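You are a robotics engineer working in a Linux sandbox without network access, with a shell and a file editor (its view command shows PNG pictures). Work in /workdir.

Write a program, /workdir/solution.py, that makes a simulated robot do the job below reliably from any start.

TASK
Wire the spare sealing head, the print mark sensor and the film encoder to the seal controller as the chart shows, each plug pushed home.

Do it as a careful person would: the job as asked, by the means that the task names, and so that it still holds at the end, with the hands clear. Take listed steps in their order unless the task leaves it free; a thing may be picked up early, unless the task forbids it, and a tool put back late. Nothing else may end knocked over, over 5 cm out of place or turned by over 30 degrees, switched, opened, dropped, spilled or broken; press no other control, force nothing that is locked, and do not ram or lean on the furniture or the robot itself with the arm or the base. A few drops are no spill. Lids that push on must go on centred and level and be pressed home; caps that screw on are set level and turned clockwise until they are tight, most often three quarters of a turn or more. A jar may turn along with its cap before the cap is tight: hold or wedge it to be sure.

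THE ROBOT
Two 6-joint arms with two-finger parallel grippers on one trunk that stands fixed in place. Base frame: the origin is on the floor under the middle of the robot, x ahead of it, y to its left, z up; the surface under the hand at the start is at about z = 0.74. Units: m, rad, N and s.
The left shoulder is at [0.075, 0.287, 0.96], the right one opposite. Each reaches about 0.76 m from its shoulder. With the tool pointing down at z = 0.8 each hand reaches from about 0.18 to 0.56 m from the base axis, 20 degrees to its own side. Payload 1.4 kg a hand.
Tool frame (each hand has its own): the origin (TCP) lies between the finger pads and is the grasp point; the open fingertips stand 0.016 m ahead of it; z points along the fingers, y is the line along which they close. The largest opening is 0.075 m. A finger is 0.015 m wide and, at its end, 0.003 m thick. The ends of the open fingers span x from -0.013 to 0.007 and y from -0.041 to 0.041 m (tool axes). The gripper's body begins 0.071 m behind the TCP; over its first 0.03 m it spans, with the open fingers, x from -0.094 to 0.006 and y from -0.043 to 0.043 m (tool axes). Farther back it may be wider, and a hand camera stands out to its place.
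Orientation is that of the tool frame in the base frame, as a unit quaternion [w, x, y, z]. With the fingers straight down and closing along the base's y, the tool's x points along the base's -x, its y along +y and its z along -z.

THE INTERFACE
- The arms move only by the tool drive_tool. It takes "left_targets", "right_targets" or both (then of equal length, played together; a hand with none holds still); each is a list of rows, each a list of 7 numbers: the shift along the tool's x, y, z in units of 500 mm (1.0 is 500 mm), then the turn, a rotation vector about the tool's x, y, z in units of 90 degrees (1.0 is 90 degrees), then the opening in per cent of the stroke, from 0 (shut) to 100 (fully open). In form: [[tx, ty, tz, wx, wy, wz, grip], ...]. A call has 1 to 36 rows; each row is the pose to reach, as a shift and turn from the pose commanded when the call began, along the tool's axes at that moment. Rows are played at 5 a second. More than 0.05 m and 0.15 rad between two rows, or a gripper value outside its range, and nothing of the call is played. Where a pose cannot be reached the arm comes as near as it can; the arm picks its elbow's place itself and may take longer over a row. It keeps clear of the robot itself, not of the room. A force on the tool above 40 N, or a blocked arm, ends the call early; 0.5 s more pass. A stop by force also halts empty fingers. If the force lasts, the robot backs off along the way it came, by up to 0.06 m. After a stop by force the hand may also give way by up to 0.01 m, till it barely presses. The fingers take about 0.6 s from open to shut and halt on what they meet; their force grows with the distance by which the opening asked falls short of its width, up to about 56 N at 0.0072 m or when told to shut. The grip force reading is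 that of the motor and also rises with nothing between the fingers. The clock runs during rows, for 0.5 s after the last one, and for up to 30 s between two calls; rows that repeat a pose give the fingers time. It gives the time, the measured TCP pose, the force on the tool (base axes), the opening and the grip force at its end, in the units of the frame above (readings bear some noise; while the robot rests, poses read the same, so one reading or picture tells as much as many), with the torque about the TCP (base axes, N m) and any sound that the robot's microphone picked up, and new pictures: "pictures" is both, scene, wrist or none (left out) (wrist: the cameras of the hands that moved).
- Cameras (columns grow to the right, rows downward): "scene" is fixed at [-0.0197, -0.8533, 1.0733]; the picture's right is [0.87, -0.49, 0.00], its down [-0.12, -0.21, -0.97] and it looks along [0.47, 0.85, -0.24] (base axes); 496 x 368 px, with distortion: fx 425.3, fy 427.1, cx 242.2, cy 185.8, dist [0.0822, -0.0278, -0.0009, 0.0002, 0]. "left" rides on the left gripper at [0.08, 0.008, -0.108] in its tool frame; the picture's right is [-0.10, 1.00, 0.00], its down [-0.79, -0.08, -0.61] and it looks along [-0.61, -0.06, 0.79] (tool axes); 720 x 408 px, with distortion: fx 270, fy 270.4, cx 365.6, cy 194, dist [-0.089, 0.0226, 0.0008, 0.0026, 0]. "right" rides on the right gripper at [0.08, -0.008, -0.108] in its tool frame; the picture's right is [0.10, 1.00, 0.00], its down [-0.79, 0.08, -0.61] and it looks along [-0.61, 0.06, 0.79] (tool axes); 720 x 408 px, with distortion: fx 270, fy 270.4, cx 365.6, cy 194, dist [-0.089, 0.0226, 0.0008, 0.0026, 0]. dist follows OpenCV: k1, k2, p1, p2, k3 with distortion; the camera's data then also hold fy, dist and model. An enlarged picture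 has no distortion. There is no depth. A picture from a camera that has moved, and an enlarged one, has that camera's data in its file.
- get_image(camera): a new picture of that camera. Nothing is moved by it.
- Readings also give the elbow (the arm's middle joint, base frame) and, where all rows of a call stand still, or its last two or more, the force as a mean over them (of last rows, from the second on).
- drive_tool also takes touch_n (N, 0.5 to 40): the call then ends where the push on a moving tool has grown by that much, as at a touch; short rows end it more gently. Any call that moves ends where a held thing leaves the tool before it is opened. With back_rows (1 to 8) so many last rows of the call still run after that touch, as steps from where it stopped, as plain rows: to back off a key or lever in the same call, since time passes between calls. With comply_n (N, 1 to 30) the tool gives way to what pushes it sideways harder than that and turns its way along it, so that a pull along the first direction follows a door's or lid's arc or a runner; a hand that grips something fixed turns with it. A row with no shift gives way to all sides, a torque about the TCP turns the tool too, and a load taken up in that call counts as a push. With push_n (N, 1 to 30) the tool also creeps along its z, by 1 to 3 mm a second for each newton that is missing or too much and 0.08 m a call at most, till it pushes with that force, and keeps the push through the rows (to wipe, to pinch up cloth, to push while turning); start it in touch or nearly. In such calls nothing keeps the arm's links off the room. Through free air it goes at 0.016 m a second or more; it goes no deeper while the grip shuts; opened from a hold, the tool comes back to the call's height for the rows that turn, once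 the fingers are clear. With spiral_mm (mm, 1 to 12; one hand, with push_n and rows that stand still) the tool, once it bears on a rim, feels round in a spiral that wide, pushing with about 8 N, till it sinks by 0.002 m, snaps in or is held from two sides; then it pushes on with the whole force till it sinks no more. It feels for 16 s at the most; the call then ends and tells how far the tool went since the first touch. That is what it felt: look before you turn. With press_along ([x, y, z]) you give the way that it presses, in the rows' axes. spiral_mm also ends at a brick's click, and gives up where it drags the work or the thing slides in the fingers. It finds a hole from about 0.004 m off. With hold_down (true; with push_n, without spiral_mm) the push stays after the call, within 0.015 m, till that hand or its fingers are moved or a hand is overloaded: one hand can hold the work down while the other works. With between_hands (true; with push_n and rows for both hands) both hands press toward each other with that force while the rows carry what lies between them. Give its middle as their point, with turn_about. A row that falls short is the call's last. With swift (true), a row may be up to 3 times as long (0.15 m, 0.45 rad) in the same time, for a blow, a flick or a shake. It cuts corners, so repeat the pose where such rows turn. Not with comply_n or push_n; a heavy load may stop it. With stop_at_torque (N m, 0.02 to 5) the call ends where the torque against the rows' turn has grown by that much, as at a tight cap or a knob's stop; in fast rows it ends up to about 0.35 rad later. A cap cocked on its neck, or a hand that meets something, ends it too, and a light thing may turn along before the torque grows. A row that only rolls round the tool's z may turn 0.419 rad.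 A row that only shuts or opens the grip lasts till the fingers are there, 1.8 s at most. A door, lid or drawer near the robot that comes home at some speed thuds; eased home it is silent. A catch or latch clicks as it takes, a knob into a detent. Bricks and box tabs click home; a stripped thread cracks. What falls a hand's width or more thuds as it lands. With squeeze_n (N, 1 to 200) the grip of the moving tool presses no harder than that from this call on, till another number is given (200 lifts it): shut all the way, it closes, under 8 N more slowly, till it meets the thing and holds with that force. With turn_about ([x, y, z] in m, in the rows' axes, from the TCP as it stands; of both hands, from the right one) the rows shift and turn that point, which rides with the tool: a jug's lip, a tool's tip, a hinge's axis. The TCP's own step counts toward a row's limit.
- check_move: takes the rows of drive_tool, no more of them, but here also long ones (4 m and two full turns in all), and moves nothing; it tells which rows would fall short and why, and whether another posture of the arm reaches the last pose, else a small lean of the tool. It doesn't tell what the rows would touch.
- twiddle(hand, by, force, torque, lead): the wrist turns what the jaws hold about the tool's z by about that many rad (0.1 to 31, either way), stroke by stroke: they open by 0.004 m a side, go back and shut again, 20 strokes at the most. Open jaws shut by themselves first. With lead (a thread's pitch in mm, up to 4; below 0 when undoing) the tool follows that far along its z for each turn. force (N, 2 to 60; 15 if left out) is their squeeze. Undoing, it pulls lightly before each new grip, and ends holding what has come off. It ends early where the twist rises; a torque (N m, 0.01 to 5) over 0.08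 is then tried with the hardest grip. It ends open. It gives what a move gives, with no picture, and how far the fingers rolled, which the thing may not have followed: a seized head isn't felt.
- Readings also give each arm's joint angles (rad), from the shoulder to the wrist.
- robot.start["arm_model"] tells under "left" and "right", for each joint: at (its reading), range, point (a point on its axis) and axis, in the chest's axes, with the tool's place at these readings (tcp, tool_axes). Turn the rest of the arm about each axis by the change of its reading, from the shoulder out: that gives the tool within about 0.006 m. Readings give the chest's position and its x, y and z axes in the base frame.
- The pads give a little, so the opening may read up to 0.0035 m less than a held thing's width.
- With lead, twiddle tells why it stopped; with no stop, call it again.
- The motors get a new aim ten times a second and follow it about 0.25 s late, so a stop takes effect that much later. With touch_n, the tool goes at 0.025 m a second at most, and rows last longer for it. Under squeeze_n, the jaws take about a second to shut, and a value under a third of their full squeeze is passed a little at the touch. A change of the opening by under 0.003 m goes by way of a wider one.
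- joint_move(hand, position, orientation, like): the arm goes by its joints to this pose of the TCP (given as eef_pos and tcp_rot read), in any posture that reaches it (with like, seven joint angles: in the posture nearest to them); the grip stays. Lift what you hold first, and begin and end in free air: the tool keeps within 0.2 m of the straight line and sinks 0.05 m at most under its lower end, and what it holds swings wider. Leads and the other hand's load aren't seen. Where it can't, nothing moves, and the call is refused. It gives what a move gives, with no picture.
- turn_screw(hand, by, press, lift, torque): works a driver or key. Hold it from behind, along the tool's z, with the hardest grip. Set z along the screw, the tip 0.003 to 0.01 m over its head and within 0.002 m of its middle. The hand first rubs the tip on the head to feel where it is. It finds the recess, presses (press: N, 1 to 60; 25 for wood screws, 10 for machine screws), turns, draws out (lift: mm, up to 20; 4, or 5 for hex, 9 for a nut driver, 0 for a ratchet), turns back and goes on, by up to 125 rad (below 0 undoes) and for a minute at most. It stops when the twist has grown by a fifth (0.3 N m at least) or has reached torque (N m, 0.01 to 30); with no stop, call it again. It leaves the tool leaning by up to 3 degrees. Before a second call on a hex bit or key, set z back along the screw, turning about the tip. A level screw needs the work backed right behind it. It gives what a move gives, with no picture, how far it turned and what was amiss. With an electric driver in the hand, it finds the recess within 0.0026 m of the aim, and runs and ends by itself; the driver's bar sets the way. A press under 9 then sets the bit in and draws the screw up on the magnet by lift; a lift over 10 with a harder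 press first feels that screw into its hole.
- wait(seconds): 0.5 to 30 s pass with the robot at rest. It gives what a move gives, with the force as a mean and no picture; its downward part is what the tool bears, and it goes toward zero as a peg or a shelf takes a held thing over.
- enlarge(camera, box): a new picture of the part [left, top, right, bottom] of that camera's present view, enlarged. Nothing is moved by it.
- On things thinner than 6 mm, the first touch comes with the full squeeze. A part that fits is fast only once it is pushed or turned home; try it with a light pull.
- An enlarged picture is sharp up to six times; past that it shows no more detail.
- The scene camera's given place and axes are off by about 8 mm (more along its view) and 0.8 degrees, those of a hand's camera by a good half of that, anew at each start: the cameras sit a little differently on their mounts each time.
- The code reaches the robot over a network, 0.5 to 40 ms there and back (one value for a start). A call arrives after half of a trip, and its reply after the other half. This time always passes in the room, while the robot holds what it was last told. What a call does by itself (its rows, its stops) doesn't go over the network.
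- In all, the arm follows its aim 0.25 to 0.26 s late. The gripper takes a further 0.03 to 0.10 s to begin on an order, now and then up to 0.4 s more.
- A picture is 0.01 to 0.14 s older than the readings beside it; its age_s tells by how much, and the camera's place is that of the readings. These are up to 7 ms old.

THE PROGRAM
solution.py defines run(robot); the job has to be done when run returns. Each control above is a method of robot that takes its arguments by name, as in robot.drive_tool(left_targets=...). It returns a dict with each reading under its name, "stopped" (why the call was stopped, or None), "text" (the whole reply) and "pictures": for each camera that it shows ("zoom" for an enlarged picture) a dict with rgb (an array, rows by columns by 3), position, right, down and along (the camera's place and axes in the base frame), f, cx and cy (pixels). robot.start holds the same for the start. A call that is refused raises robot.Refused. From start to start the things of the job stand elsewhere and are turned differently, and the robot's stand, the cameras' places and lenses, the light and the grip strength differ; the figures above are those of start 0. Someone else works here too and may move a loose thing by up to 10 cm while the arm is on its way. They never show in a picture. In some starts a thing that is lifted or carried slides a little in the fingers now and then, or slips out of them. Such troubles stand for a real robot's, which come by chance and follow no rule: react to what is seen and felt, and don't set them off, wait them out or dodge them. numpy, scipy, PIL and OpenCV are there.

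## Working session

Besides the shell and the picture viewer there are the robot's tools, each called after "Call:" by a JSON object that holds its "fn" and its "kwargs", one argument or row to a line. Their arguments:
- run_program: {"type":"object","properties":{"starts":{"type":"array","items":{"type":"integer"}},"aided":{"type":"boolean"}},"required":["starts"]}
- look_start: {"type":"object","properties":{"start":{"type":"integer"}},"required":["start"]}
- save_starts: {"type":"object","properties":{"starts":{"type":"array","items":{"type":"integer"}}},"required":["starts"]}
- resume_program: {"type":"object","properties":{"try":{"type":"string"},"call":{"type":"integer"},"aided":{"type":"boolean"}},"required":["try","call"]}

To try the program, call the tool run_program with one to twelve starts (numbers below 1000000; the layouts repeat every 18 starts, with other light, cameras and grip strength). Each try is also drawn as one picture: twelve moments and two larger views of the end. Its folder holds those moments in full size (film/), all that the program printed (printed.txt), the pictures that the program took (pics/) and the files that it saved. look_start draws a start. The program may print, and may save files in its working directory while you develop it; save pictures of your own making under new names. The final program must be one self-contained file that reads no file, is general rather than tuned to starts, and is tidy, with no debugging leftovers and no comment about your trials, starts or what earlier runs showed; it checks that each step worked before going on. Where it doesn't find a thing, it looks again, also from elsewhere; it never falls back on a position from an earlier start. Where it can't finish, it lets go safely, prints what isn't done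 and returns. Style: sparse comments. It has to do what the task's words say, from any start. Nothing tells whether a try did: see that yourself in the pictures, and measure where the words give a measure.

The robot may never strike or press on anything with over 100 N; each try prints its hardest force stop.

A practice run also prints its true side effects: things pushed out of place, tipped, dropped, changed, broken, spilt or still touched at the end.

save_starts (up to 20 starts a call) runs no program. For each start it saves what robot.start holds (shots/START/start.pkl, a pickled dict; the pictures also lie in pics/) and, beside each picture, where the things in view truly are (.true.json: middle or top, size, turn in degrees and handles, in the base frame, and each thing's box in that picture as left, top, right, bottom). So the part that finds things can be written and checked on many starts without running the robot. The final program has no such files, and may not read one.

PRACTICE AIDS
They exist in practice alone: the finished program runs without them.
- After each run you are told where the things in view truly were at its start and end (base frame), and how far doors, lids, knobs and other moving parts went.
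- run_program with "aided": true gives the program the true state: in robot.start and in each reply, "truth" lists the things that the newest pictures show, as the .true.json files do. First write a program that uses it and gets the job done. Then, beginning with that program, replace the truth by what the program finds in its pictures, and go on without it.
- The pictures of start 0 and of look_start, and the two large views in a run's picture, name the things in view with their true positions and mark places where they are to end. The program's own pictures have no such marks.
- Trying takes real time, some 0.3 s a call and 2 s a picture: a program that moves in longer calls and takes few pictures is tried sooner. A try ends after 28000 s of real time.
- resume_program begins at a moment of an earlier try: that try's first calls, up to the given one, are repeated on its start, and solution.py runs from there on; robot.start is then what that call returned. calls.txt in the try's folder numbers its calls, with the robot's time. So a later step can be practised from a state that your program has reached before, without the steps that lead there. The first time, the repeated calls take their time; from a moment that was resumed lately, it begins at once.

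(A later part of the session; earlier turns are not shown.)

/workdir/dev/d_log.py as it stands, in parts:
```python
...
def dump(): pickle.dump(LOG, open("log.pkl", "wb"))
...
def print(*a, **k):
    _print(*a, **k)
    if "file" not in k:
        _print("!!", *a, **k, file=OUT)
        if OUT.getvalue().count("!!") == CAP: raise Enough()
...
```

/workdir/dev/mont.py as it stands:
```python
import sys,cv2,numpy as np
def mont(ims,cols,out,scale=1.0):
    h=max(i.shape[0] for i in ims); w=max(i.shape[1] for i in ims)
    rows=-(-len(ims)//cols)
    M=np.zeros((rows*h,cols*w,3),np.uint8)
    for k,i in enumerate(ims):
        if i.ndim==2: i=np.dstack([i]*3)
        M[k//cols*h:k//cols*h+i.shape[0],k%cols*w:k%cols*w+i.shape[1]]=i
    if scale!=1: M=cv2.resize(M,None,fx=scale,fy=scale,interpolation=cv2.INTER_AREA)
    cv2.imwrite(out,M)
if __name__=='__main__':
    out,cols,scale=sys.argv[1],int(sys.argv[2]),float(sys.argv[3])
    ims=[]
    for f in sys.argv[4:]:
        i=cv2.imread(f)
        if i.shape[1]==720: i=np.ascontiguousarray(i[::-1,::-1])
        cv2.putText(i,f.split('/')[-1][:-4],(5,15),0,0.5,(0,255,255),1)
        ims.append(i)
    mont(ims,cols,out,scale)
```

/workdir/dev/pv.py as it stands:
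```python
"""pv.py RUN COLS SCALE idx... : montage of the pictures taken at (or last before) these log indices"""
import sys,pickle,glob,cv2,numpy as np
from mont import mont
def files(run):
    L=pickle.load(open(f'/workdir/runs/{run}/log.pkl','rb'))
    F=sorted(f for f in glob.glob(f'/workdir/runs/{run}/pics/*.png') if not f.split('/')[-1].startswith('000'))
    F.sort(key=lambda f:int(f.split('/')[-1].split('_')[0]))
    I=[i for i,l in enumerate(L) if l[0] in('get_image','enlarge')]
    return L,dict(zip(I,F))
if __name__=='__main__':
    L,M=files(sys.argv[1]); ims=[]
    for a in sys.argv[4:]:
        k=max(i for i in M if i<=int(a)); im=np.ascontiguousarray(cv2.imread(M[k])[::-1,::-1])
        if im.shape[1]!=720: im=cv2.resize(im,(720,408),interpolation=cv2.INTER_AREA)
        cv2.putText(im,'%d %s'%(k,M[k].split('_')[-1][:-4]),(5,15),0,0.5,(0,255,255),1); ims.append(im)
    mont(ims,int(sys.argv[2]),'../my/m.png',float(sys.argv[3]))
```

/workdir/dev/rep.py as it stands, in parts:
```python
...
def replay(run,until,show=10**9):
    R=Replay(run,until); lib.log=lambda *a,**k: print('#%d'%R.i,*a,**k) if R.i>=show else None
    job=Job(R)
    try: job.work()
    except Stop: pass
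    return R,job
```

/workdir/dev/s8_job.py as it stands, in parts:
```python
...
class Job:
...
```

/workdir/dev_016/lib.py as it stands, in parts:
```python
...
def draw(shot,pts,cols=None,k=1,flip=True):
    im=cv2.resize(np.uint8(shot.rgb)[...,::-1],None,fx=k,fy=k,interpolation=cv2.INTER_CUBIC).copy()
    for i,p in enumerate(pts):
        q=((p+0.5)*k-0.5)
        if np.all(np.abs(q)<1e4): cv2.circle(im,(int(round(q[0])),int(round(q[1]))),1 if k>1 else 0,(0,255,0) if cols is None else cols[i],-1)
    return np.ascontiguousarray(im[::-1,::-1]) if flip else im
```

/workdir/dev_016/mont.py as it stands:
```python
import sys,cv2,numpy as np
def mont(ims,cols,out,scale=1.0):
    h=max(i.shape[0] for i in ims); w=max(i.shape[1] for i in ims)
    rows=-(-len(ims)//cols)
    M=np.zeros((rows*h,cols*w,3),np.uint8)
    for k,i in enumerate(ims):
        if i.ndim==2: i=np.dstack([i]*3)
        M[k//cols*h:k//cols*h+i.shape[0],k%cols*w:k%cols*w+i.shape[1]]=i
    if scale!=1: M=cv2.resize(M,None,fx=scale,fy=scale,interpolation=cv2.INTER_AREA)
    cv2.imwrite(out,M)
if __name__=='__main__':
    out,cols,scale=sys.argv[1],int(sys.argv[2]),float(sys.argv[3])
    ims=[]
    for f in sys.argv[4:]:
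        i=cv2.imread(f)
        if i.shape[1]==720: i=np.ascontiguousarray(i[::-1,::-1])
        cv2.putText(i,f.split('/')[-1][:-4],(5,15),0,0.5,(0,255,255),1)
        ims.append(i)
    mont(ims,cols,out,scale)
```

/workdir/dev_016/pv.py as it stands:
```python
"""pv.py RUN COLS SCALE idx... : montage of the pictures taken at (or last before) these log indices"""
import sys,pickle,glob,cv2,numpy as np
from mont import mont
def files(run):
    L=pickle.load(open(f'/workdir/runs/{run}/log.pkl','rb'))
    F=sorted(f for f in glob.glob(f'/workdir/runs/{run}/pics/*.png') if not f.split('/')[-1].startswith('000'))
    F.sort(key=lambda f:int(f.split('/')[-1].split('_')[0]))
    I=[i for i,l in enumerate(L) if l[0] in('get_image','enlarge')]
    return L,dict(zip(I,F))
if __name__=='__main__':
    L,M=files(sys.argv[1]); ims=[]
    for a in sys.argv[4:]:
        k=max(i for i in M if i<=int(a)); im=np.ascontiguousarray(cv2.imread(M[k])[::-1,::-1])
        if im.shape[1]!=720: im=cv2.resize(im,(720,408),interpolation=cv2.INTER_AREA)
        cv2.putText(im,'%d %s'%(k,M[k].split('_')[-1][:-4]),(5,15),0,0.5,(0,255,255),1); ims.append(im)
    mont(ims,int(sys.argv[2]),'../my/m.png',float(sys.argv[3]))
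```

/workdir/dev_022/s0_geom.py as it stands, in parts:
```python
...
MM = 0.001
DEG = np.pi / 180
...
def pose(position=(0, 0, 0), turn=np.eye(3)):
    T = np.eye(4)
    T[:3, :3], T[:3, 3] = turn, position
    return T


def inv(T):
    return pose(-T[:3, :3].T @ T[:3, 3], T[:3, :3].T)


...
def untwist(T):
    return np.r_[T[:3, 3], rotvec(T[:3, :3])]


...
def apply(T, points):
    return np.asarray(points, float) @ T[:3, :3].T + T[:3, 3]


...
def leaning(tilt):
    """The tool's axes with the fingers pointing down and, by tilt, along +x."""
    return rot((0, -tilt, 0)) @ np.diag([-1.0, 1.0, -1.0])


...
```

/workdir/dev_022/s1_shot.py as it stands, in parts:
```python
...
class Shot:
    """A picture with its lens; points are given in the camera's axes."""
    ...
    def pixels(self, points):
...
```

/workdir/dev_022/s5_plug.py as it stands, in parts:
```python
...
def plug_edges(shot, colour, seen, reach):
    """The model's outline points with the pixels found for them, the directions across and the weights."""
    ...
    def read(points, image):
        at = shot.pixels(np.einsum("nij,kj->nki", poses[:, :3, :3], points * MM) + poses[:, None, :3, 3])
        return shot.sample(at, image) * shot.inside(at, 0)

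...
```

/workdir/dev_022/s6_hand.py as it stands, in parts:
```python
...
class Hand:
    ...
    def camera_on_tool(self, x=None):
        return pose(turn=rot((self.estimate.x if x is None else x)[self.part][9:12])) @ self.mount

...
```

```bash
cd /workdir/dev; cat s5_plug.py s1_shot.py
```

```text
# ---------------------------------------------------------------- the plugs

# A plug's frame lies on the front of its body: x along the pins, z up. Length, width, height and pins in mm.
PLUGS = {"red": (32, 34, 16, 19), "green": (32, 16, 14, 14), "blue": (32, 16, 15, 13), "yellow": (32, 15, 15, 10),
         "cable": (32, 6, 6, 0)}
ROUNDING = 3 * MM
SLEEVE = (12.0, 4.9, 3.2)


def tint(image, colour):
    """How strongly the pixels have a lead's colour: about 0.5 on it, below 0.1 elsewhere."""
    r, g, b = np.moveaxis(image, -1, 0)
    if colour == "red":
        excess = r - np.maximum(1.6 * g, b + 0.5 * g)
    elif colour == "green":
        excess = 1.5 * (g - np.maximum(r, b))
    elif colour == "blue":
        excess = b - np.maximum(1.3 * r, g)
    else:
        excess = np.minimum(1.5 * np.minimum(g - b - 0.15 * r, 1.6 * (g - 0.45 * r)), 3 * (r - g) + 0.3 * r)
    return excess / (image.max(-1) + 15)


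def leads_in(shot, colours=COLOURS):
    return (np.max([tint(shot.image, colour) for colour in colours], 0) > 0.2).astype(np.float32)


def bridged_tint(shot, colour):
    """A picture's tint, carried on under other leads that lie across."""
    own = tint(shot.image, colour)
    across = cv2.dilate(leads_in(shot, set(COLOURS) - {colour}), np.ones((3, 3)))
    return np.maximum(own, across * cv2.morphologyEx(own, cv2.MORPH_CLOSE, np.ones((9, 9))))


def box_corners(low, high):
    return np.array([(x, y, z) for x in (low[0], high[0]) for y in (low[1], high[1]) for z in (low[2], high[2])])


def plug_box(colour):
    length, width, height, _ = np.array(PLUGS[colour]) * MM
    return np.array([-length, -width / 2, -height / 2]), np.array([0, width / 2, height / 2])


def fixed_boxes(seated):
    """The devices, the chart and the seated plugs as lowest and highest corners in the rig's frame."""
    boxes = [((90, -400, -40), (300, 400, 400))]
    for device in DEVICES.values():
        y, half = device["y"], device["half"]
        boxes += [((0, y - half, -40), (120, y + half, 38)), ((6, y - half + 5, -40), (120, y + half - 5, device["top"]))]
    boxes += [((-60, y - PLUGS[colour][1] / 2, -40), (0, y + PLUGS[colour][1] / 2, 9)) for colour, y in seated]
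    return np.array(boxes) * MM


def sleeve_points(colour):
    a = np.arange(12) * 30 * DEG
    rings = [(PLUGS[colour][0], SLEEVE[1]), (PLUGS[colour][0] + SLEEVE[0], SLEEVE[2])]
    return np.vstack([np.c_[0 * a - back, radius * np.cos(a), radius * np.sin(a)] for back, radius in rings]) * MM


def outline(corners, radius, eye):
    """Outline points of a rounded convex body as seen from the eye, with their outward directions."""
    view = unit(corners.mean(0) - eye)
    across = unit(np.cross(view, (0.3, 0.5, 0.8)))
    plane = (corners - eye) @ np.c_[across, np.cross(view, across)] / ((corners - eye) @ view)[:, None]
    hull = corners[cv2.convexHull(np.float32(1000 * plane), returnPoints=False)[:, 0]]
    ends = np.roll(hull, -1, 0)
    spans = np.cross(ends - hull, unit(hull - eye))
    normals = unit(spans) * np.sign(np.sum(spans * (hull - corners.mean(0))))
    points, outward = [], []
    for start, end, span, normal, following in zip(hull, ends, spans, normals, np.roll(normals, -1, 0)):
        count = int(np.linalg.norm(span) / MM + 0.5)
        points += [start + (end - start) * (k + 0.5) / count for k in range(count)]
        outward += [normal] * count
        count = int(np.linalg.norm(following - normal) * radius / MM + 0.5)
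        points += [end] * count
        outward += [unit(normal + (following - normal) * (k + 0.5) / count) for k in range(count)]
    return np.array(points) + radius * np.array(outward), np.array(outward)


def within(points, edge, outward):
    """Which points appear inside an outline."""
    return np.all(points @ outward.T < np.sum(edge * outward, 1) + 0.3 * MM, 1)


def plug_outline(colour, eye):
    """The visible outline of body and sleeve: points, outward directions, and which are the sleeve's."""
    low, high = plug_box(colour)
    body = outline(box_corners(low + ROUNDING, high - ROUNDING), ROUNDING, eye)
    sleeve = outline(sleeve_points(colour), 0, eye)
    behind = eye[0] < low[0]
    shown = np.r_[~(within(body[0], *sleeve) & behind), ~within(sleeve[0], *body) | behind]
    dark = np.arange(len(shown)) >= len(body[0])
    return np.r_[body[0], sleeve[0]][shown], np.r_[body[1], sleeve[1]][shown], dark[shown]


def edge_likeness(inner, outer, colour, dark):
    """How much the colours on either side look like the edge of a plug's body, or of its sleeve."""
    own, other = (np.clip(tint(side, colour) / 0.3, 0, 1) for side in (inner, outer))
    rise = np.log((outer.max(-1) + 12) / (inner.max(-1) + 12))
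    body = np.maximum(own - other, 0.8 * np.minimum(np.abs(rise), 0.6) * np.clip(own + 0.5 - 1.5 * other, 0, 1))
    return np.clip(np.where(dark, np.minimum(1.5 * rise, 1) * (1 - own), body), 0, 1)


def plug_edges(shot, colour, seen, reach):
    """The model's outline points with the pixels found for them, the directions across and the weights."""
    points, outward, dark = plug_outline(colour, inv(seen)[:3, 3])
    tangent = np.cross(outward, unit(points - inv(seen)[:3, 3]))
    at, across, profile = shot.profiles(apply(seen, points), np.stack([outward, tangent], 1) @ seen[:3, :3].T, reach + 3)
    shown = 255 * profile ** (1 / 2.2)
    likeness = edge_likeness(shown[:, :-6], shown[:, 6:], colour, dark[:, None])
    step = np.linalg.norm(profile[:, 2:] - profile[:, :-2], axis=2)[:, 1:-1]
    shift, weights = best_peaks(step, likeness * step[:, 1:-1] / (step.max(1, keepdims=True) + 1e-9))
    weights *= (weights > 0.15) * shot.inside(at)
    return points, at + shift[:, None] * across, across, weights


def search_plug(shot, colour, guess, prior):
    """The likeliest of many poses drawn round a guess, as a twist from it."""
    points, outward, dark = plug_outline(colour, inv(guess)[:3, 3])
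    random, middle, spread = np.random.default_rng(0), np.zeros(6), prior
    for margin in (1.6 * MM, 1.0 * MM, 0.6 * MM, 0.4 * MM):
        x = random.multivariate_normal(middle, spread, 500)
        inner, outer = (shot.sample(shot.pixels(apply(guess, p + np.cross(x[:, None, 3:], p) + x[:, None, :3])))
                        for p in (points - margin * outward, points + margin * outward))
        score = edge_likeness(inner, outer, colour, dark).mean(1) - 0.002 * np.sum(x @ np.linalg.inv(prior) * x, 1)
        best = x[np.argsort(-score)[:25]]
        middle, spread = best.mean(0), 1.5 * np.cov(best.T) + 0.002 * prior
    return middle


def fit_plug(shot, colour, guess, spread):
    """The plug's pose in the camera, and the share of its outline that agrees; spread in mm and degrees."""
    def measure(x, reach):
        points, found, across, weights = plug_edges(shot, colour, guess @ twist(x), reach)
        return lambda x: np.sum((shot.pixels(apply(guess @ twist(x), points)) - found) * across, 1), weights

    prior = np.diag(np.multiply(spread, [MM] * 3 + [DEG] * 3) ** 2)
    x, _, misses = fit_edges(measure, prior, (5, 3, 2, 2), search_plug(shot, colour, guess, prior))
    return guess @ twist(x), np.mean(np.abs(misses) < 1)


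def plug_likeness(shot, shade, colour, poses):
    """For poses in the camera: coloured body, plain surroundings, dark sleeve and the cable behind it."""
    length, width, height, _ = PLUGS[colour]
    grid = np.array([(x, y, z) for x in np.linspace(2 - length, -2, 5) for y in (2 - width / 2, 0, width / 2 - 2)
                     for z in (2 - height / 2, height / 2 - 1)])
    ring = np.array([(4, y, 0) for y in np.linspace(-0.4, 0.4, 5) * width] + [(-length - 6, -9, 0), (-length - 6, 9, 0)] +
                    [(x, s * (width / 2 + 6), 0) for x in np.linspace(-length, 0, 5) for s in (-1, 1)])
    sleeve = np.array([(-length - back, 0, 0.5) for back in (6, 8, 10)])
    cable = np.array([(-length - back, 0, 0) for back in (15, 18, 21)])

    def read(points, image):
        at = shot.pixels(np.einsum("nij,kj->nki", poses[:, :3, :3], points * MM) + poses[:, None, :3, 3])
        return shot.sample(at, image) * shot.inside(at, 0)

    level = np.median(read(ring, shot.image.max(2)), 1, keepdims=True) + 1
    dark = np.clip(2 - 2.8 * read(sleeve, shot.image.max(2)) / level, 0, 1) * (1 - read(sleeve, shade))
    body = read(grid, shade).mean(1) - read(ring, shade).mean(1)
    return 0.6 * body + 0.25 * dark.mean(1) + 0.15 * read(cable, shade).mean(1)


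def lying_plugs(shot, colour, rig):
    """Plugs of a colour on the table, as (likeness, pose), the best first."""
    z = TABLE + PLUGS[colour][2] / 2 * MM
    x, y = np.meshgrid(rig[0, 3] + np.arange(-0.3, 0.08, MM), rig[1, 3] + np.arange(-0.65, 0.65, MM), indexing="ij")
    floor = np.stack([x, y, z + 0 * x], -1)
    seen = apply(inv(shot.camera), floor)
    at = shot.pixels(seen)
    devices = cover(shot, [apply(inv(shot.camera) @ rig, box_corners(*box)) for box in fixed_boxes([])], 1)
    free = (apply(inv(rig), floor)[..., 0] < 0) | (shot.sample(at, devices) == 0)
    usable = free & shot.open_at(at) & (seen[..., 2] > 0.5 * np.abs(seen[..., :2]).max(-1))
    shade = np.clip(bridged_tint(shot, colour) / 0.3, 0, 1)
    mask = (usable & (shot.sample(at, shade) > 0.67)).astype(np.uint8)
    thickness = cv2.distanceTransform(cv2.morphologyEx(mask, cv2.MORPH_CLOSE, np.ones((3, 3))), cv2.DIST_L2, 5)
    count, labels = cv2.connectedComponents((thickness > 0.38 * min(PLUGS[colour][:2])).astype(np.uint8))
    plugs = []
    for label in range(1, count):
        middle = np.average(floor[labels == label], 0, thickness[labels == label] ** 4)
        poses = np.array([flat(*middle, yaw) @ pose((PLUGS[colour][0] / 2 * MM + dx, dy, 0))
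                          for yaw in np.arange(0, 360, 6) * DEG
                          for dx in np.arange(-6, 7, 2) * MM for dy in np.arange(-4, 5, 2) * MM])
        likeness = plug_likeness(shot, shade, colour, inv(shot.camera) @ poses)
        if likeness.max() > 0.5:
            plugs.append((likeness.max(), poses[likeness.argmax()]))
    return sorted(plugs, key=lambda plug: -plug[0])


# ---------------------------------------------------------------- pictures

class Shot:
    """A picture with its lens; points are given in the camera's axes."""

    def __init__(self, picture, gains=1.0):
        self.rgb = np.minimum(picture["rgb"] * np.float32(gains), 255).astype(np.float32)
        self.image = cv2.GaussianBlur(self.rgb, (0, 0), 0.7)
        self.light = cv2.GaussianBlur((self.rgb / 255) ** 2.2, (0, 0), 0.7)
        self.size = np.array(self.rgb.shape[1::-1])
        self.f = np.array([picture["f"], picture.get("fy", picture["f"])])
        self.centre = np.array([picture["cx"], picture["cy"]])
        self.dist = np.array(picture.get("dist", np.zeros(5)), float)
        self.hidden = np.zeros(self.rgb.shape[:2], np.uint8)
        axes = np.stack([picture[k] for k in ("right", "down", "along")], 1)
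        self.camera = self.read = pose(picture["position"], Rotation.from_matrix(axes).as_matrix())

    def pixels(self, points):
        depth = np.maximum(points[..., 2], 1e-3)
        x, y = np.clip(points[..., 0] / depth, -3, 3), np.clip(points[..., 1] / depth, -3, 3)
        k1, k2, p1, p2, k3 = self.dist
        r = x * x + y * y
        g = 1 + r * (k1 + r * (k2 + r * k3))
        u = x * g + 2 * p1 * x * y + p2 * (r + 2 * x * x)
        v = y * g + 2 * p2 * x * y + p1 * (r + 2 * y * y)
        return np.stack([u, v], -1) * self.f + self.centre

    def inside(self, pixels, margin=2):
        return np.all((pixels >= margin) & (pixels <= self.size - 1 - margin), -1)

    def open_at(self, pixels):
        return self.inside(pixels) & (self.sample(pixels, self.hidden) == 0)

    def sample(self, pixels, image=None):
        image = self.image if image is None else image
        count = pixels.size // 2
        grid = np.resize(pixels.astype(np.float32), (count // 1000 + 1, 1000, 2))
        out = cv2.remap(image, grid, None, cv2.INTER_LINEAR, borderMode=cv2.BORDER_REPLICATE)
        return out.reshape((-1,) + image.shape[2:])[:count].reshape(pixels.shape[:-1] + image.shape[2:])

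    def profiles(self, points, ways, reach):
        """Light along lines across model points, whose ways are their outward and tangent directions."""
        at = self.pixels(points)
        along = unit(self.pixels(points + 1e-4 * ways[:, 1]) - at)
        across = along[:, ::-1] * [1, -1]
        across *= np.sign(np.sum(across * (self.pixels(points + 1e-4 * ways[:, 0]) - at), 1))[:, None]
        line = at[:, None] + np.arange(-reach, reach + 1)[:, None] * across[:, None]
        return at, across, sum(self.sample(line + k * along[:, None], self.light) for k in (-1, 0, 1)) / 3

    def find_edges(self, points, ways, change, reach, least):
        """Seeks steps of the given colour from inside to outside: their pixels, directions and relative sizes."""
        at, across, profile = self.profiles(points, ways, reach + 2)
        step = np.einsum("nkc,nc->nk", profile[:, 2:] - profile[:, :-2], change)
        shift, size = best_peaks(step, 0.5 * step[:, 1:-1] / (profile[:, 2:-2].mean(2) + 0.01))
        return at + shift[:, None] * across, across, size * (size > least) * self.open_at(at)


def best_peaks(step, worth):
    """In each row the offset from the middle of the best peak, near ones preferred, and its worth."""
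    reach = worth.shape[1] // 2
    worth = worth * (step[:, 1:-1] >= step[:, :-2]) * (step[:, 1:-1] > step[:, 2:])
    best = np.argmax(worth * np.exp(-0.5 * (np.arange(-reach, reach + 1) / (reach + 0.5)) ** 2), 1)
    rows = np.arange(len(step))
    a, b, c = (step[rows, best + k] for k in range(3))
    return best - reach + np.clip(0.5 * (a - c) / np.minimum(a - 2 * b + c, -1e-9), -0.5, 0.5), worth[rows, best]


def fit_edges(measure, prior, reaches, start=None):
    """Robust least squares of unknowns with zero mean and the given covariance.

    measure(x, reach) gives a function of x for the pixel residuals, and their weights.
    """
    information = np.linalg.inv(prior)
    x = np.zeros(len(prior)) if start is None else start.copy()
    for reach in reaches:
        residuals, weights = measure(x, reach)
        for scale in (0.6, 0.35, 0.25):
            r, J = jacobian(residuals, x)
            w = weights / (1 + (r / max(0.6, scale * reach)) ** 2) ** 2
            H = J.T @ (J * w[:, None]) + information
            x = x - np.linalg.solve(H, J.T @ (w * r) + information @ x)
    return x, np.linalg.inv(H), np.where(weights > 0, residuals(x), np.inf)
```

View /workdir/my/m.png

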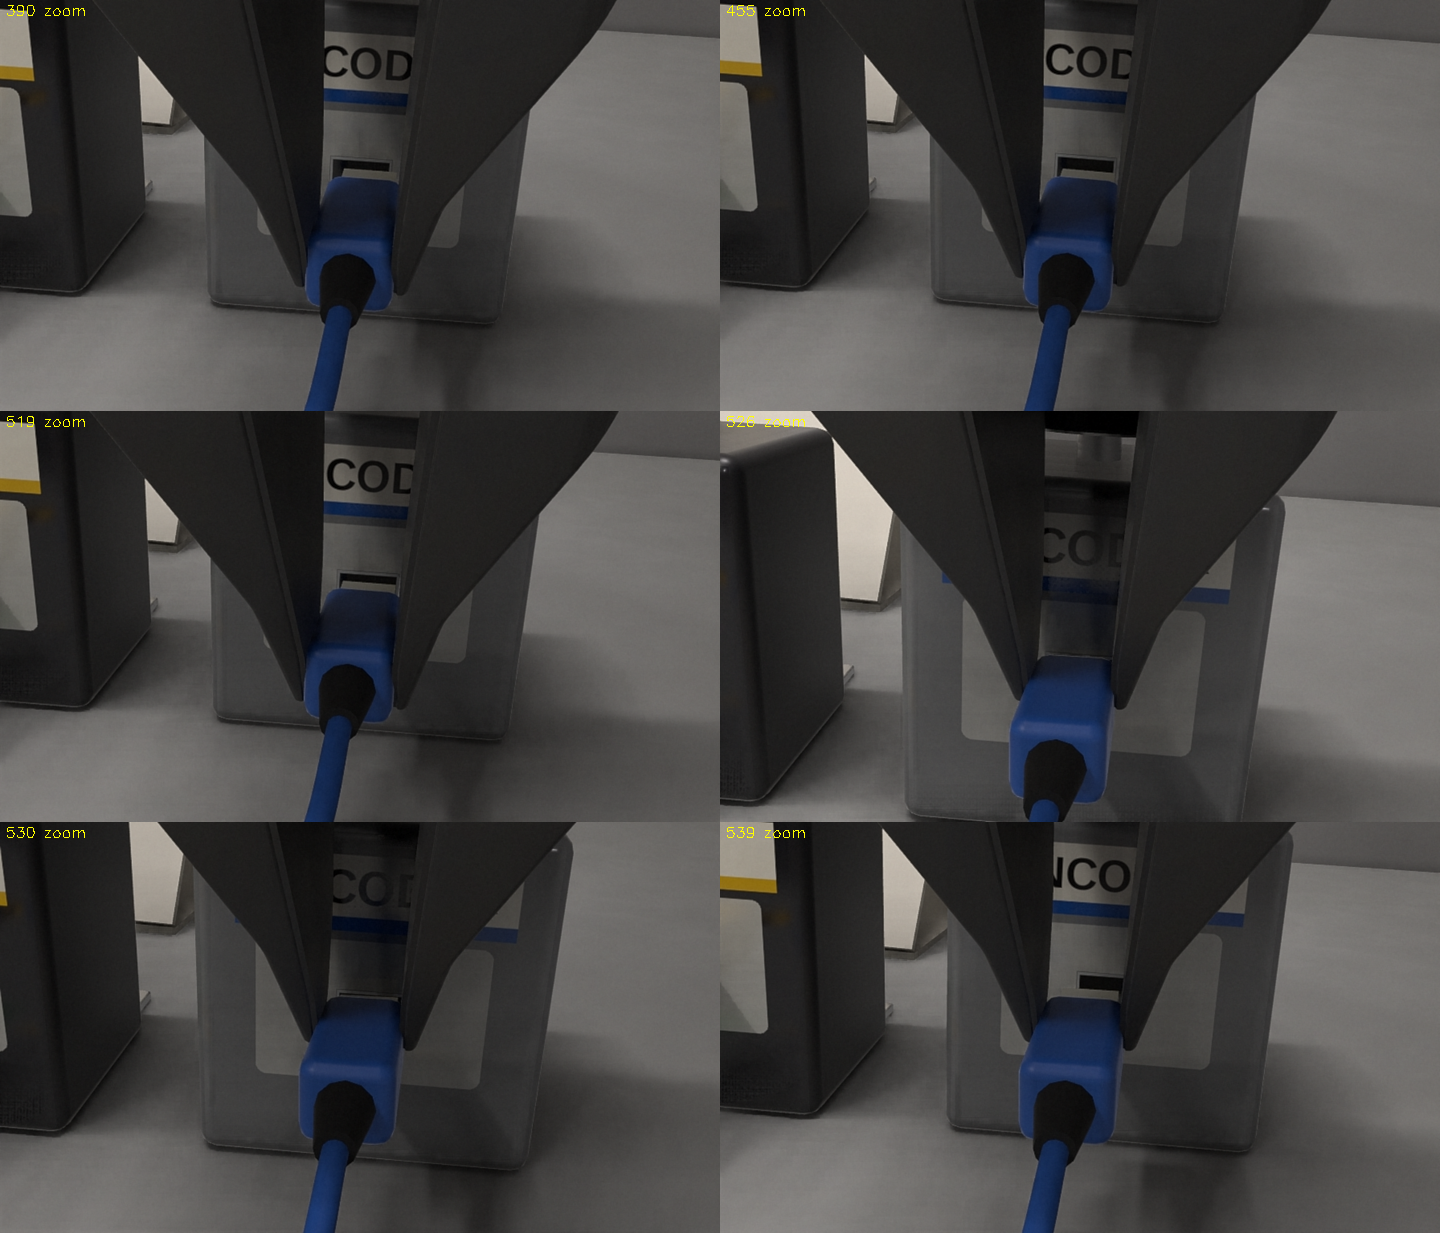

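```bash
cd /workdir/dev; cat > /tmp/c.py <<'E'
import glob,re,sys,numpy as np,collections
rows=[]
num=r'([-\d.]+)'
for f in sorted(sum((glob.glob(f'/workdir/runs/{p}_*/trace.txt') for p in sys.argv[1:]),[])):
    t=open(f).read()
    for blk in re.split(r'(?=#\d+ STEP)',t.split('inspect')[0])[1:]:
        if 'STEP connect' not in blk.split('\n')[0] or 'press' not in blk: continue
        y=re.search(r'(-?[\d.]+),?\)? t=',blk.split('\n')[0]).group(1)
        c={'105':'g','225':'g','35':'r','295':'r','-35':'b','-314.7':'b'}.get(y,'y')
        h=re.findall(r'hold \[\s*%s\s+%s\s+%s\s*\] mm \[\s*%s\s+%s\s+%s\s*\]'%((num,)*6),blk)
        h=np.array(h[1],float)
        ent=[float(v) for v in re.findall(r'press \[9\] tip (\S+)',blk)]
        ok='snap' in blk
        rows.append((f.split('/')[3],c,y,h,len(ent),ok))
np.set_printoptions(precision=1,suppress=True)
for c in 'grby':
    R=[r for r in rows if r[1]==c]; H=np.array([r[3] for r in R])
    print(c,len(R),'y',np.percentile(H[:,1],[0,10,50,90,100]),'roll',np.percentile(H[:,3],[0,10,50,90,100]),'yaw',np.percentile(H[:,5],[0,10,50,90,100]))
    for r in R:
        if r[4]>1 or not r[5] or abs(r[3][5])>1.5: print('    ',r)
E
python /tmp/c.py 018 021 022; cat s4_fingers.py
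```

```text
g 67 y [-1.  -0.3  0.   0.2  1.6] roll [-6.4 -1.1 -0.1  1.1  4.1] yaw [-1.9 -0.8  0.2  1.3  3.3]
     ('018_start11', 'g', '225', array([-27.1,  -0.1,  11.9,  -0.4,  -0.8,   0.6]), 2, True)
     ('018_start2', 'g', '105', array([-29.5,  -0.2,  11.3,   0.9,  -0.4,   2.2]), 3, True)
     ('018_start3', 'g', '225', array([-29. ,   0.2,  13.4,   0.1,   0.3,   3.3]), 3, True)
     ('018_start6', 'g', '225', array([-30.6,   0.3,  10.2,  -0.2,  -0.8,  -1.9]), 1, True)
     ('018_start7', 'g', '225', array([-26.9,   0. ,  11.2,   0.5,   0.3,  -1.4]), 2, True)
     ('021_start26', 'g', '105', array([-29.1,   0.1,  10.5,   0.2,  -0.9,   2.4]), 1, True)
     ('021_start95', 'g', '105', array([-28.2,   0.2,  11.5,  -0.8,  -0.3,   0.2]), 2, True)
     ('022_start1207', 'g', '105', array([-26.8,   0.4,  13. ,  -1.5,   3.5,   0.6]), 3, False)
     ('022_start1207', 'g', '105', array([-29.9,  -0.1,   9. ,   0.5, -11.9,   3.2]), 1, True)
     ('022_start4511', 'g', '105', array([-30. ,  -0.2,  12. ,   0.4,  -0.7,   1.8]), 1, True)
     ('022_start6710', 'g', '105', array([-30.2,   0.7,  18.2,  -1.6,  -0.1,   2. ]), 1, True)
r 69 y [-0.4 -0.1  0.   0.1  0.4] roll [-1.2 -0.4  0.   0.4  1.6] yaw [-2.1 -0.3  0.1  0.7  2.5]
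     ('018_start1', 'r', '295', array([-32.5,   0.1,  12.3,  -0.3,  -0.4,  -1.7]), 1, True)
     ('018_start11', 'r', '295', array([-32.3,  -0.4,  12.2,   0.1,  -0.2,   2. ]), 2, True)
     ('018_start14', 'r', '35', array([-31.2,  -0.4,   9.7,   0.5,  -0.2,   1.7]), 1, True)
     ('018_start6', 'r', '35', array([-26.7,  -0. ,  14.9,  -0. ,  -1. ,   0.4]), 3, False)
     ('018_start6', 'r', '35', array([-27.3,   0.1,   9.6,  -0. ,  -1.2,  -0.3]), 2, True)
     ('018_start7', 'r', '295', array([-28. ,  -0.1,  11.6,  -0.1,   0.2,  -0. ]), 2, True)
     ('021_start33', 'r', '35', array([-40.8,   0.4,   9.6,   1.6,   0. ,  -2.1]), 3, True)
     ('021_start42', 'r', '35', array([-30.7,   0. ,  14.8,  -0.2,   0.7,  -0.1]), 3, True)
     ('022_start6710', 'r', '35', array([-31. ,  -0.2,   9.7,  -0.1,  -0.3,   2.5]), 1, True)
b 73 y [-0.5 -0.1  0.1  0.4  0.9] roll [-3.6 -2.2 -0.3  0.8  3.6] yaw [-2.5 -2.  -0.3  0.5  1.4]
     ('018_start14', 'b', '-314.7', array([-28.9,  -0. ,  10.6,   0.2,  -0.2,  -1.5]), 2, True)
     ('018_start17', 'b', '-35', array([-28. ,   0.1,  11.5,  -0.3,  -0.4,  -2.5]), 3, True)
     ('018_start7', 'b', '-35', array([-24. ,   0.2,  17. ,   3.6,  -2.2,  -0.2]), 3, True)
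     ('018_start7', 'b', '-314.7', array([-28.5,  -0. ,  10.6,  -0.3,  -0.2,  -1.8]), 2, True)
     ('018_start8', 'b', '-35', array([-28.5,  -0.1,  12.4,  -0.4,  -0.1,  -2.4]), 2, True)
     ('021_start20', 'b', '-35', array([-30. ,  -0.3,  13.7,   0.8,  -0.7,  -2.4]), 3, True)
     ('021_start42', 'b', '-314.7', array([-27.6,  -0. ,  11.3,  -0.5,   1.7,  -1.4]), 2, True)
     ('022_start156', 'b', '-35', array([-27.1,   0.2,  10.4,  -0.3,   2.1,   0.4]), 3, False)
     ('022_start156', 'b', '-314.7', array([-28.4,  -0.1,  10.6,  -0.3,  -0.3,  -2.2]), 3, False)
     ('022_start156', 'b', '-314.7', array([-28.2,  -0. ,  12.1,  -0.9,  -1.3,  -2.1]), 3, False)
     ('022_start156', 'b', '-314.7', array([-28. ,  -0. ,   9.7,  -0.5,  -0.8,  -1.9]), 1, False)
     ('022_start156', 'b', '-314.7', array([-26.5,  -0. ,   9.4,   0.2,  -0.3,  -2.2]), 1, True)
     ('022_start5611', 'b', '-314.7', array([-28.9,   0. ,  10.1,  -0.7,  -0.6,  -2.2]), 3, False)
     ('022_start5611', 'b', '-314.7', array([-28.1,  -0.1,   9.6,  -0.7,  -1.2,  -1.9]), 2, True)
     ('022_start7810', 'b', '-35', array([-27.8,  -0.1,  11.3,  -0.4,  -1.1,  -2. ]), 2, True)
y 68 y [-0.4 -0.1  0.1  0.2  0.5] roll [-1.5 -0.5  0.2  0.7  1.5] yaw [-2.7 -1.3 -0.2  0.5  1.1]
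     ('018_start17', 'y', '-105', array([-27.9,   0.1,   9.5,  -0.1,  -0.7,  -2.6]), 1, True)
     ('021_start20', 'y', '-105', array([-28.1,   0.1,   9.3,  -0.3,  -1. ,  -2.6]), 1, True)
     ('021_start20', 'y', '-212', array([-27.7,   0. ,  12.5,  -0. ,   0.1,   0.3]), 2, True)
     ('022_start156', 'y', '-212', array([-27.7,  -0.4,  10.1,   1.5,   0. ,  -1.7]), 1, True)
     ('022_start184', 'y', '-105', array([-28.1,   0.1,  13.9,  -0.1,  -0.1,  -0.1]), 2, True)
     ('022_start6710', 'y', '-105', array([-27.4,   0.2,   9.9,   0.2,  -0.5,  -1.7]), 1, True)
     ('022_start7810', 'y', '-105', array([-28. ,   0.1,  11.5,   0. ,  -0.6,  -2.7]), 1, True)
     ('022_start7810', 'y', '-212', array([-29.1,   0.1,   9.6,  -0.9,   0.2,  -2.3]), 1, True)


# ---------------------------------------------------------------- the fingers in the picture

def on_finger(points, side, width):
    """Tool coordinates of (x, thickness, height over the tip) in mm."""
    x, thickness, height = np.array(points, float).T
    return np.stack([x * MM, side * (width / 2 + thickness * MM), (16 - height) * MM], -1)


def finger_edges(width):
    lines = (((6, 3.1, 1.5), (6, 7.3, 25), 10, (0, 1, 0)), ((6, 7.9, 28), (6, 13.8, 42), 6, (0, 1, 0)),
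             ((6, 1.4, 0), (6, 2.5, 0), 4, (0, 0, 1)), ((3, 0, 0.2), (-3, 0, 0.2), 5, (0, 0, 1)),
             ((-7, 0, 2), (-29, 0.7, 25), 12, (-1, 0, 0.7)))
    points, ways = [], []
    for side in (-1, 1):
        for a, b, count, outward in lines:
            line = on_finger(np.linspace(a, b, count), side, width)
            points.append(line)
            ways += [[unit(np.multiply(outward, (1.0, side, 1))), unit(line[1] - line[0])]] * count
    return np.vstack(points), np.array(ways)


FINGER = ((0, -6, 3.1), (26, -30, 7.5), (44, -46, 14), (76, -82, 28))


def gripper_parts(width):
    """Convex pieces of the gripper in the tool's frame."""
    parts = [np.array([(x, y, z) for x in (-0.094, 0.008) for y in (-0.045, 0.045) for z in (-0.068, -0.1)])]
    for side in (-1, 1):
        for pair in zip(FINGER, FINGER[1:]):
            corners = [(x, t, h) for h, front, thick in pair for x, t in ((6, 0), (6, thick), (front, 0), (front, 3))]
            parts.append(on_finger(corners, side, width))
    return parts


def cover(shot, parts, grow):
    """A mask of convex parts given in the camera's axes."""
    mask = np.zeros(shot.rgb.shape[:2], np.uint8)
    for corners in parts:
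        dense = (corners[:, None] + corners[None]).reshape(-1, 3) / 2
        dense = dense[dense[:, 2] > 0.02]
        if len(dense) > 2:
            cv2.fillConvexPoly(mask, cv2.convexHull(np.clip(shot.pixels(dense), -9e3, 9e3).astype(np.int32)), 1)
    return cv2.dilate(mask, np.ones((2 * grow + 1,) * 2, np.uint8))


def find_mount(wide, close, given, width):
    """The camera's true pose on the tool, from the fingers' outline; None if that is not seen."""
    points, ways = finger_edges(width)
    tool = inv(given)
    seen, turned = apply(tool, points), ways @ tool[:3, :3].T
    brighter = np.full((len(points), 3), 3 ** -0.5)
    normal = wide.find_edges(seen, turned, brighter, 1, 0)[1]
    steps = np.arange(-18, 19) * MM
    shifts = np.stack(np.meshgrid(steps[3:-3], steps[3:-3], steps[::2]), -1).reshape(-1, 3)
    at, grey = wide.pixels(seen + shifts[:, None]), np.log(wide.image.mean(2) + 20)
    contrast = np.minimum(wide.sample(at + 1.5 * normal, grey) - wide.sample(at - 1.5 * normal, grey), 0.6)
    start = np.r_[shifts[contrast.mean(1).argmax()] @ tool[:3, :3], 0, 0, 0]

    def measure(x, reach):
        T = tool @ twist(x)
        found, across, size = close.find_edges(apply(T, points), ways @ T[:3, :3].T, brighter, reach, 0.1)
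        return (lambda x: np.sum((close.pixels(apply(tool @ twist(x), points)) - found) * across, 1),
                np.minimum(size / 0.25, 1))

    x, _, misses = fit_edges(measure, np.diag([0.006 ** 2] * 3 + [0.006 ** 2] * 3), (6, 4, 3, 2), start)
    if min(np.mean(np.abs(half) < 0.7) for half in np.split(misses, 2)) < 0.3:
        return None
    return inv(tool @ twist(x))
```

```bash
cd /workdir/dev; cat rep.py; cat lib.py; cat build.sh; cat s0_geom.py | sed -n 1,81p
```

```text
"""Replays a logged try through the present code, up to a call."""
from lib import *
import lib,sys
from pv import files
class Stop(Exception): pass
class Replay:
    class Refused(Exception): pass
    def __init__(s,run,until):
        s.L,s.M=files(run); s.i=0; s.until=until; s.start=s.L[0][2]; s.t=0
    def reply(s,i):
        o=dict(s.L[i][2])
        if i in s.M:
            (c,p),=o['pictures'].items(); o['pictures']={c:dict(p,rgb=cv2.imread(s.M[i])[...,::-1].copy())}
        return o
    def __getattr__(s,name):
        def call(**k):
            if s.i>=s.until: raise Stop()
            s.i+=1
            if s.L[s.i][0]!=name: print('diverged',s.i,name,s.L[s.i][0]); raise Stop()
            return s.reply(s.i)
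        return call
def fmt(T):
    x=untwist(T); return "%s %s"%(np.round(x[:3]*1e3,1),np.round(x[3:]/DEG,1))
lib.fmt=fmt; lib.desc=lambda g:''
def replay(run,until,show=10**9):
    R=Replay(run,until); lib.log=lambda *a,**k: print('#%d'%R.i,*a,**k) if R.i>=show else None
    job=Job(R)
    try: job.work()
    except Stop: pass
    return R,job
import glob,pickle,os
_d=os.path.dirname(os.path.abspath(__file__))
for _f in sorted(glob.glob(_d+'/s[0-9]_*.py')): exec(compile(open(_f).read(),_f,'exec'))
from mont import mont
np.set_printoptions(precision=3,suppress=True,linewidth=170)
def survey_log(i): return pickle.load(open(f'/workdir/runs/{"005" if i<9 else "006"}_start{i}/log.pkl','rb'))
def draw(shot,pts,cols=None,k=1,flip=True):
    im=cv2.resize(np.uint8(shot.rgb)[...,::-1],None,fx=k,fy=k,interpolation=cv2.INTER_CUBIC).copy()
    for i,p in enumerate(pts):
        q=((p+0.5)*k-0.5)
        if np.all(np.abs(q)<1e4): cv2.circle(im,(int(round(q[0])),int(round(q[1]))),1 if k>1 else 0,(0,255,0) if cols is None else cols[i],-1)
    return np.ascontiguousarray(im[::-1,::-1]) if flip else im
#!/bin/bash
cd /workdir/dev; cat s[0-9]_*.py "$@" > ../solution.py; python -m py_compile ../solution.py && wc -l ../solution.py
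"""Wires the sealing head, the mark sensor and the encoder to the seal controller.

The arms' readings are degrees off, so every step is steered by the hand's camera:
edge models of the socket faces, the plugs and the fingertips are fitted to its pictures.
"""
from collections import Counter, defaultdict, namedtuple
from contextlib import suppress
from functools import lru_cache
from itertools import product

import cv2
import numpy as np
from scipy.spatial.transform import Rotation

TABLE = 0.74
MM = 0.001
DEG = np.pi / 180
HANDS = ("left", "right")
COLOURS = ("red", "green", "blue", "yellow")


# ---------------------------------------------------------------- poses

def rot(vector):
    return cv2.Rodrigues(np.array(vector, float))[0]


def rotvec(matrix):
    return Rotation.from_matrix(matrix).as_rotvec()


def pose(position=(0, 0, 0), turn=np.eye(3)):
    T = np.eye(4)
    T[:3, :3], T[:3, 3] = turn, position
    return T


def inv(T):
    return pose(-T[:3, :3].T @ T[:3, 3], T[:3, :3].T)


def twist(x):
    return pose(x[:3], rot(x[3:6]))


def untwist(T):
    return np.r_[T[:3, 3], rotvec(T[:3, :3])]


def flat(x, y, z, yaw):
    return pose((x, y, z), rot((0, 0, yaw)))


def raised(T, height):
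    return pose((0, 0, height)) @ T


def apply(T, points):
    return np.asarray(points, float) @ T[:3, :3].T + T[:3, 3]


def unit(v):
    return v / (np.linalg.norm(v, axis=-1, keepdims=True) + 1e-12)


def heading(T):
    return np.arctan2(T[1, 0], T[0, 0])


def wrap(angle):
    return (angle + np.pi) % (2 * np.pi) - np.pi


def leaning(tilt):
    """The tool's axes with the fingers pointing down and, by tilt, along +x."""
    return rot((0, -tilt, 0)) @ np.diag([-1.0, 1.0, -1.0])


def jacobian(function, x, step=1e-5):
    y = function(x)
    return y, np.stack([(function(x + step * e) - y) / step for e in np.eye(len(x))], -1)
```

```bash
cd /workdir/dev; nproc; free -g | head -2; cat > t34.py <<'E'
import os; os.environ['OMP_NUM_THREADS']=os.environ['OPENBLAS_NUM_THREADS']='1'
from rep import *
import lib,rep
cv2.setNumThreads(1)
run=sys.argv[1]; D=[]
orig=lib.fit_plug; oh=Job.sight_held; cur={}
def fp(shot,colour,guess,spread):
    r=orig(shot,colour,guess,spread)
    if cur and 'done' not in cur:
        h=cur['hand']; cur['done']=1
        D.append(dict(run=run,i=h.robot.i,colour=colour,guess=guess,spread=spread,seen=r[0],agreed=r[1],cam=h.camera_on_tool(),mount=h.mount,width=h.width,gains=h.gains,name=h.name,file=h.robot.M[h.robot.i],pic={k:v for k,v in list(h.robot.L[h.robot.i][2]['pictures'].values())[0].items()}))
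    return r
def sh(self,hand,*a):
    cur.clear(); cur['hand']=hand
    try: return oh(self,hand,*a)
    finally: cur.clear()
lib.fit_plug=fp; Job.sight_held=sh
L,_=files(run)
try: replay(run,len(L)-1)
except Exception as e: print(run,repr(e))
pickle.dump(D,open(f'/tmp/held_{run}.pkl','wb')); print(run,len(D),D[-1]['i'],len(L))
E
ls ../runs | grep -E "^02[12]_" | timeout 570 xargs -P $(nproc) -n 1 python t34.py
```

```text
2
               total        used        free      shared  buff/cache   available
Mem:               3           0           3           0           0           3
021_start108 34 282 352
021_start20 44 371 441
021_start26 33 285 478
021_start33 54 420 488
Setback: the socket is not seen.
021_start42 54 411 479
021_start58 35 291 361
diverged 75 drive_tool get_image
021_start63 5 68 412
diverged 74 drive_tool get_image
021_start79 4 67 389
021_start84 KeyError('left')
021_start95 44 334 406Traceback (most recent call last):
  File "/workdir/dev/t34.py", line 21, in <module>
    pickle.dump(D,open(f'/tmp/held_{run}.pkl','wb')); print(run,len(D),D[-1]['i'],len(L))
                                                                       ~^^^^
IndexError: list index out of range
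```

```bash
ls -la /tmp/held_* 2>/dev/null; ps aux | grep t34 | head; cd /workdir/dev; ls t34.py
```

```text
-rw-r--r-- 1 agent agent 27909 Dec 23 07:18 /tmp/held_021_start108.pkl
-rw-r--r-- 1 agent agent 35573 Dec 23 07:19 /tmp/held_021_start20.pkl
-rw-r--r-- 1 agent agent 27159 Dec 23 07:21 /tmp/held_021_start26.pkl
-rw-r--r-- 1 agent agent 43288 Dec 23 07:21 /tmp/held_021_start33.pkl
-rw-r--r-- 1 agent agent 43240 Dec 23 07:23 /tmp/held_021_start42.pkl
-rw-r--r-- 1 agent agent 28628 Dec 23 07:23 /tmp/held_021_start58.pkl
-rw-r--r-- 1 agent agent  4448 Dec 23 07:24 /tmp/held_021_start63.pkl
-rw-r--r-- 1 agent agent  3696 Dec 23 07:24 /tmp/held_021_start79.pkl
-rw-r--r-- 1 agent agent     5 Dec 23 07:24 /tmp/held_021_start84.pkl
-rw-r--r-- 1 agent agent 35428 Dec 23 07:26 /tmp/held_021_start95.pkl
agent     7784  0.0  0.0   4320  2644 ?        S    07:37   0:00 grep t34
t34.py
```

```bash
cd /workdir/dev; (ls ../runs | grep -E "^022_" | xargs -P 2 -n 1 python t34.py > /tmp/t34.out 2>&1 &) ; sleep 5; cat > t35.py <<'E'
from lib import *
import sys
def load(d):
    s=Shot(dict(d['pic'],rgb=cv2.imread(d['file'])[...,::-1].copy()),d['gains']); return s
def hold(d,seen): return untwist(inv(d['cam']@seen)@pose(turn=leaning(30*DEG).T))/np.array([MM]*3+[DEG]*3)
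def view(d,seen,s=None,k=4):
    s=s or load(d)
    pts,found,across,w=plug_edges(s,d['colour'],seen,2)
    at=s.pixels(apply(seen,pts)); miss=np.sum((at-found)*across,1)
    s2=Shot(dict(d['pic'],rgb=255*(s.rgb/255)**0.55))
    im=draw(s2,np.r_[at,found[w>0]],[(0,255,0) if (a>0 and abs(m)<1) else (0,0,255) for a,m in zip(w,miss)]+[(0,255,255)]*int((w>0).sum()),k,False)
    c=(at.mean(0)*k).astype(int); r=90*k
    im=cv2.copyMakeBorder(im,r,r,r,r,0)[c[1]:c[1]+2*r,c[0]+r//4:c[0]+2*r-r//4]
    return np.ascontiguousarray(im[::-1,::-1])
if __name__=='__main__':
    D=sum((pickle.load(open(f,'rb')) for f in sorted(glob.glob('/tmp/held_*.pkl'))),[])
    for d in D:
        h=hold(d,d['seen'])
        if abs(h[5])>1.4 and d['spread'][0]==3: print(d['run'],d['i'],d['colour'],h.round(1),round(d['agreed'],2))
E
python t35.py
```

```text
021_start20 202 yellow [-28.1  -0.    9.3  -0.4  -0.8  -2.5] 0.48
021_start20 228 blue [-30.   -0.3  13.7   1.   -0.4  -2.3] 0.48
021_start26 41 green [-28.9   0.1  10.5   0.3  -0.7   2.3] 0.47
021_start33 95 red [-37.6   0.7   7.8  -0.9  -6.1  -1.6] 0.39
021_start42 338 yellow [-27.7  -0.1  10.5  -0.3   0.5  -1.4] 0.56
021_start42 365 blue [-27.7   0.1  11.3  -0.5   1.8  -1.5] 0.58
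```

```bash
cd /workdir/dev; cat > t36.py <<'E'
from t35 import *
D=sum((pickle.load(open(f,'rb')) for f in sorted(glob.glob('/tmp/held_*.pkl'))),[])
ims=[view(d,d['seen'],k=3) for d in D if abs(hold(d,d['seen'])[5])>1.4 and d['spread'][0]==3][:6]
mont(ims,3,'../my/m.png',1)
E
python t36.py
```

```text
(no output)
```

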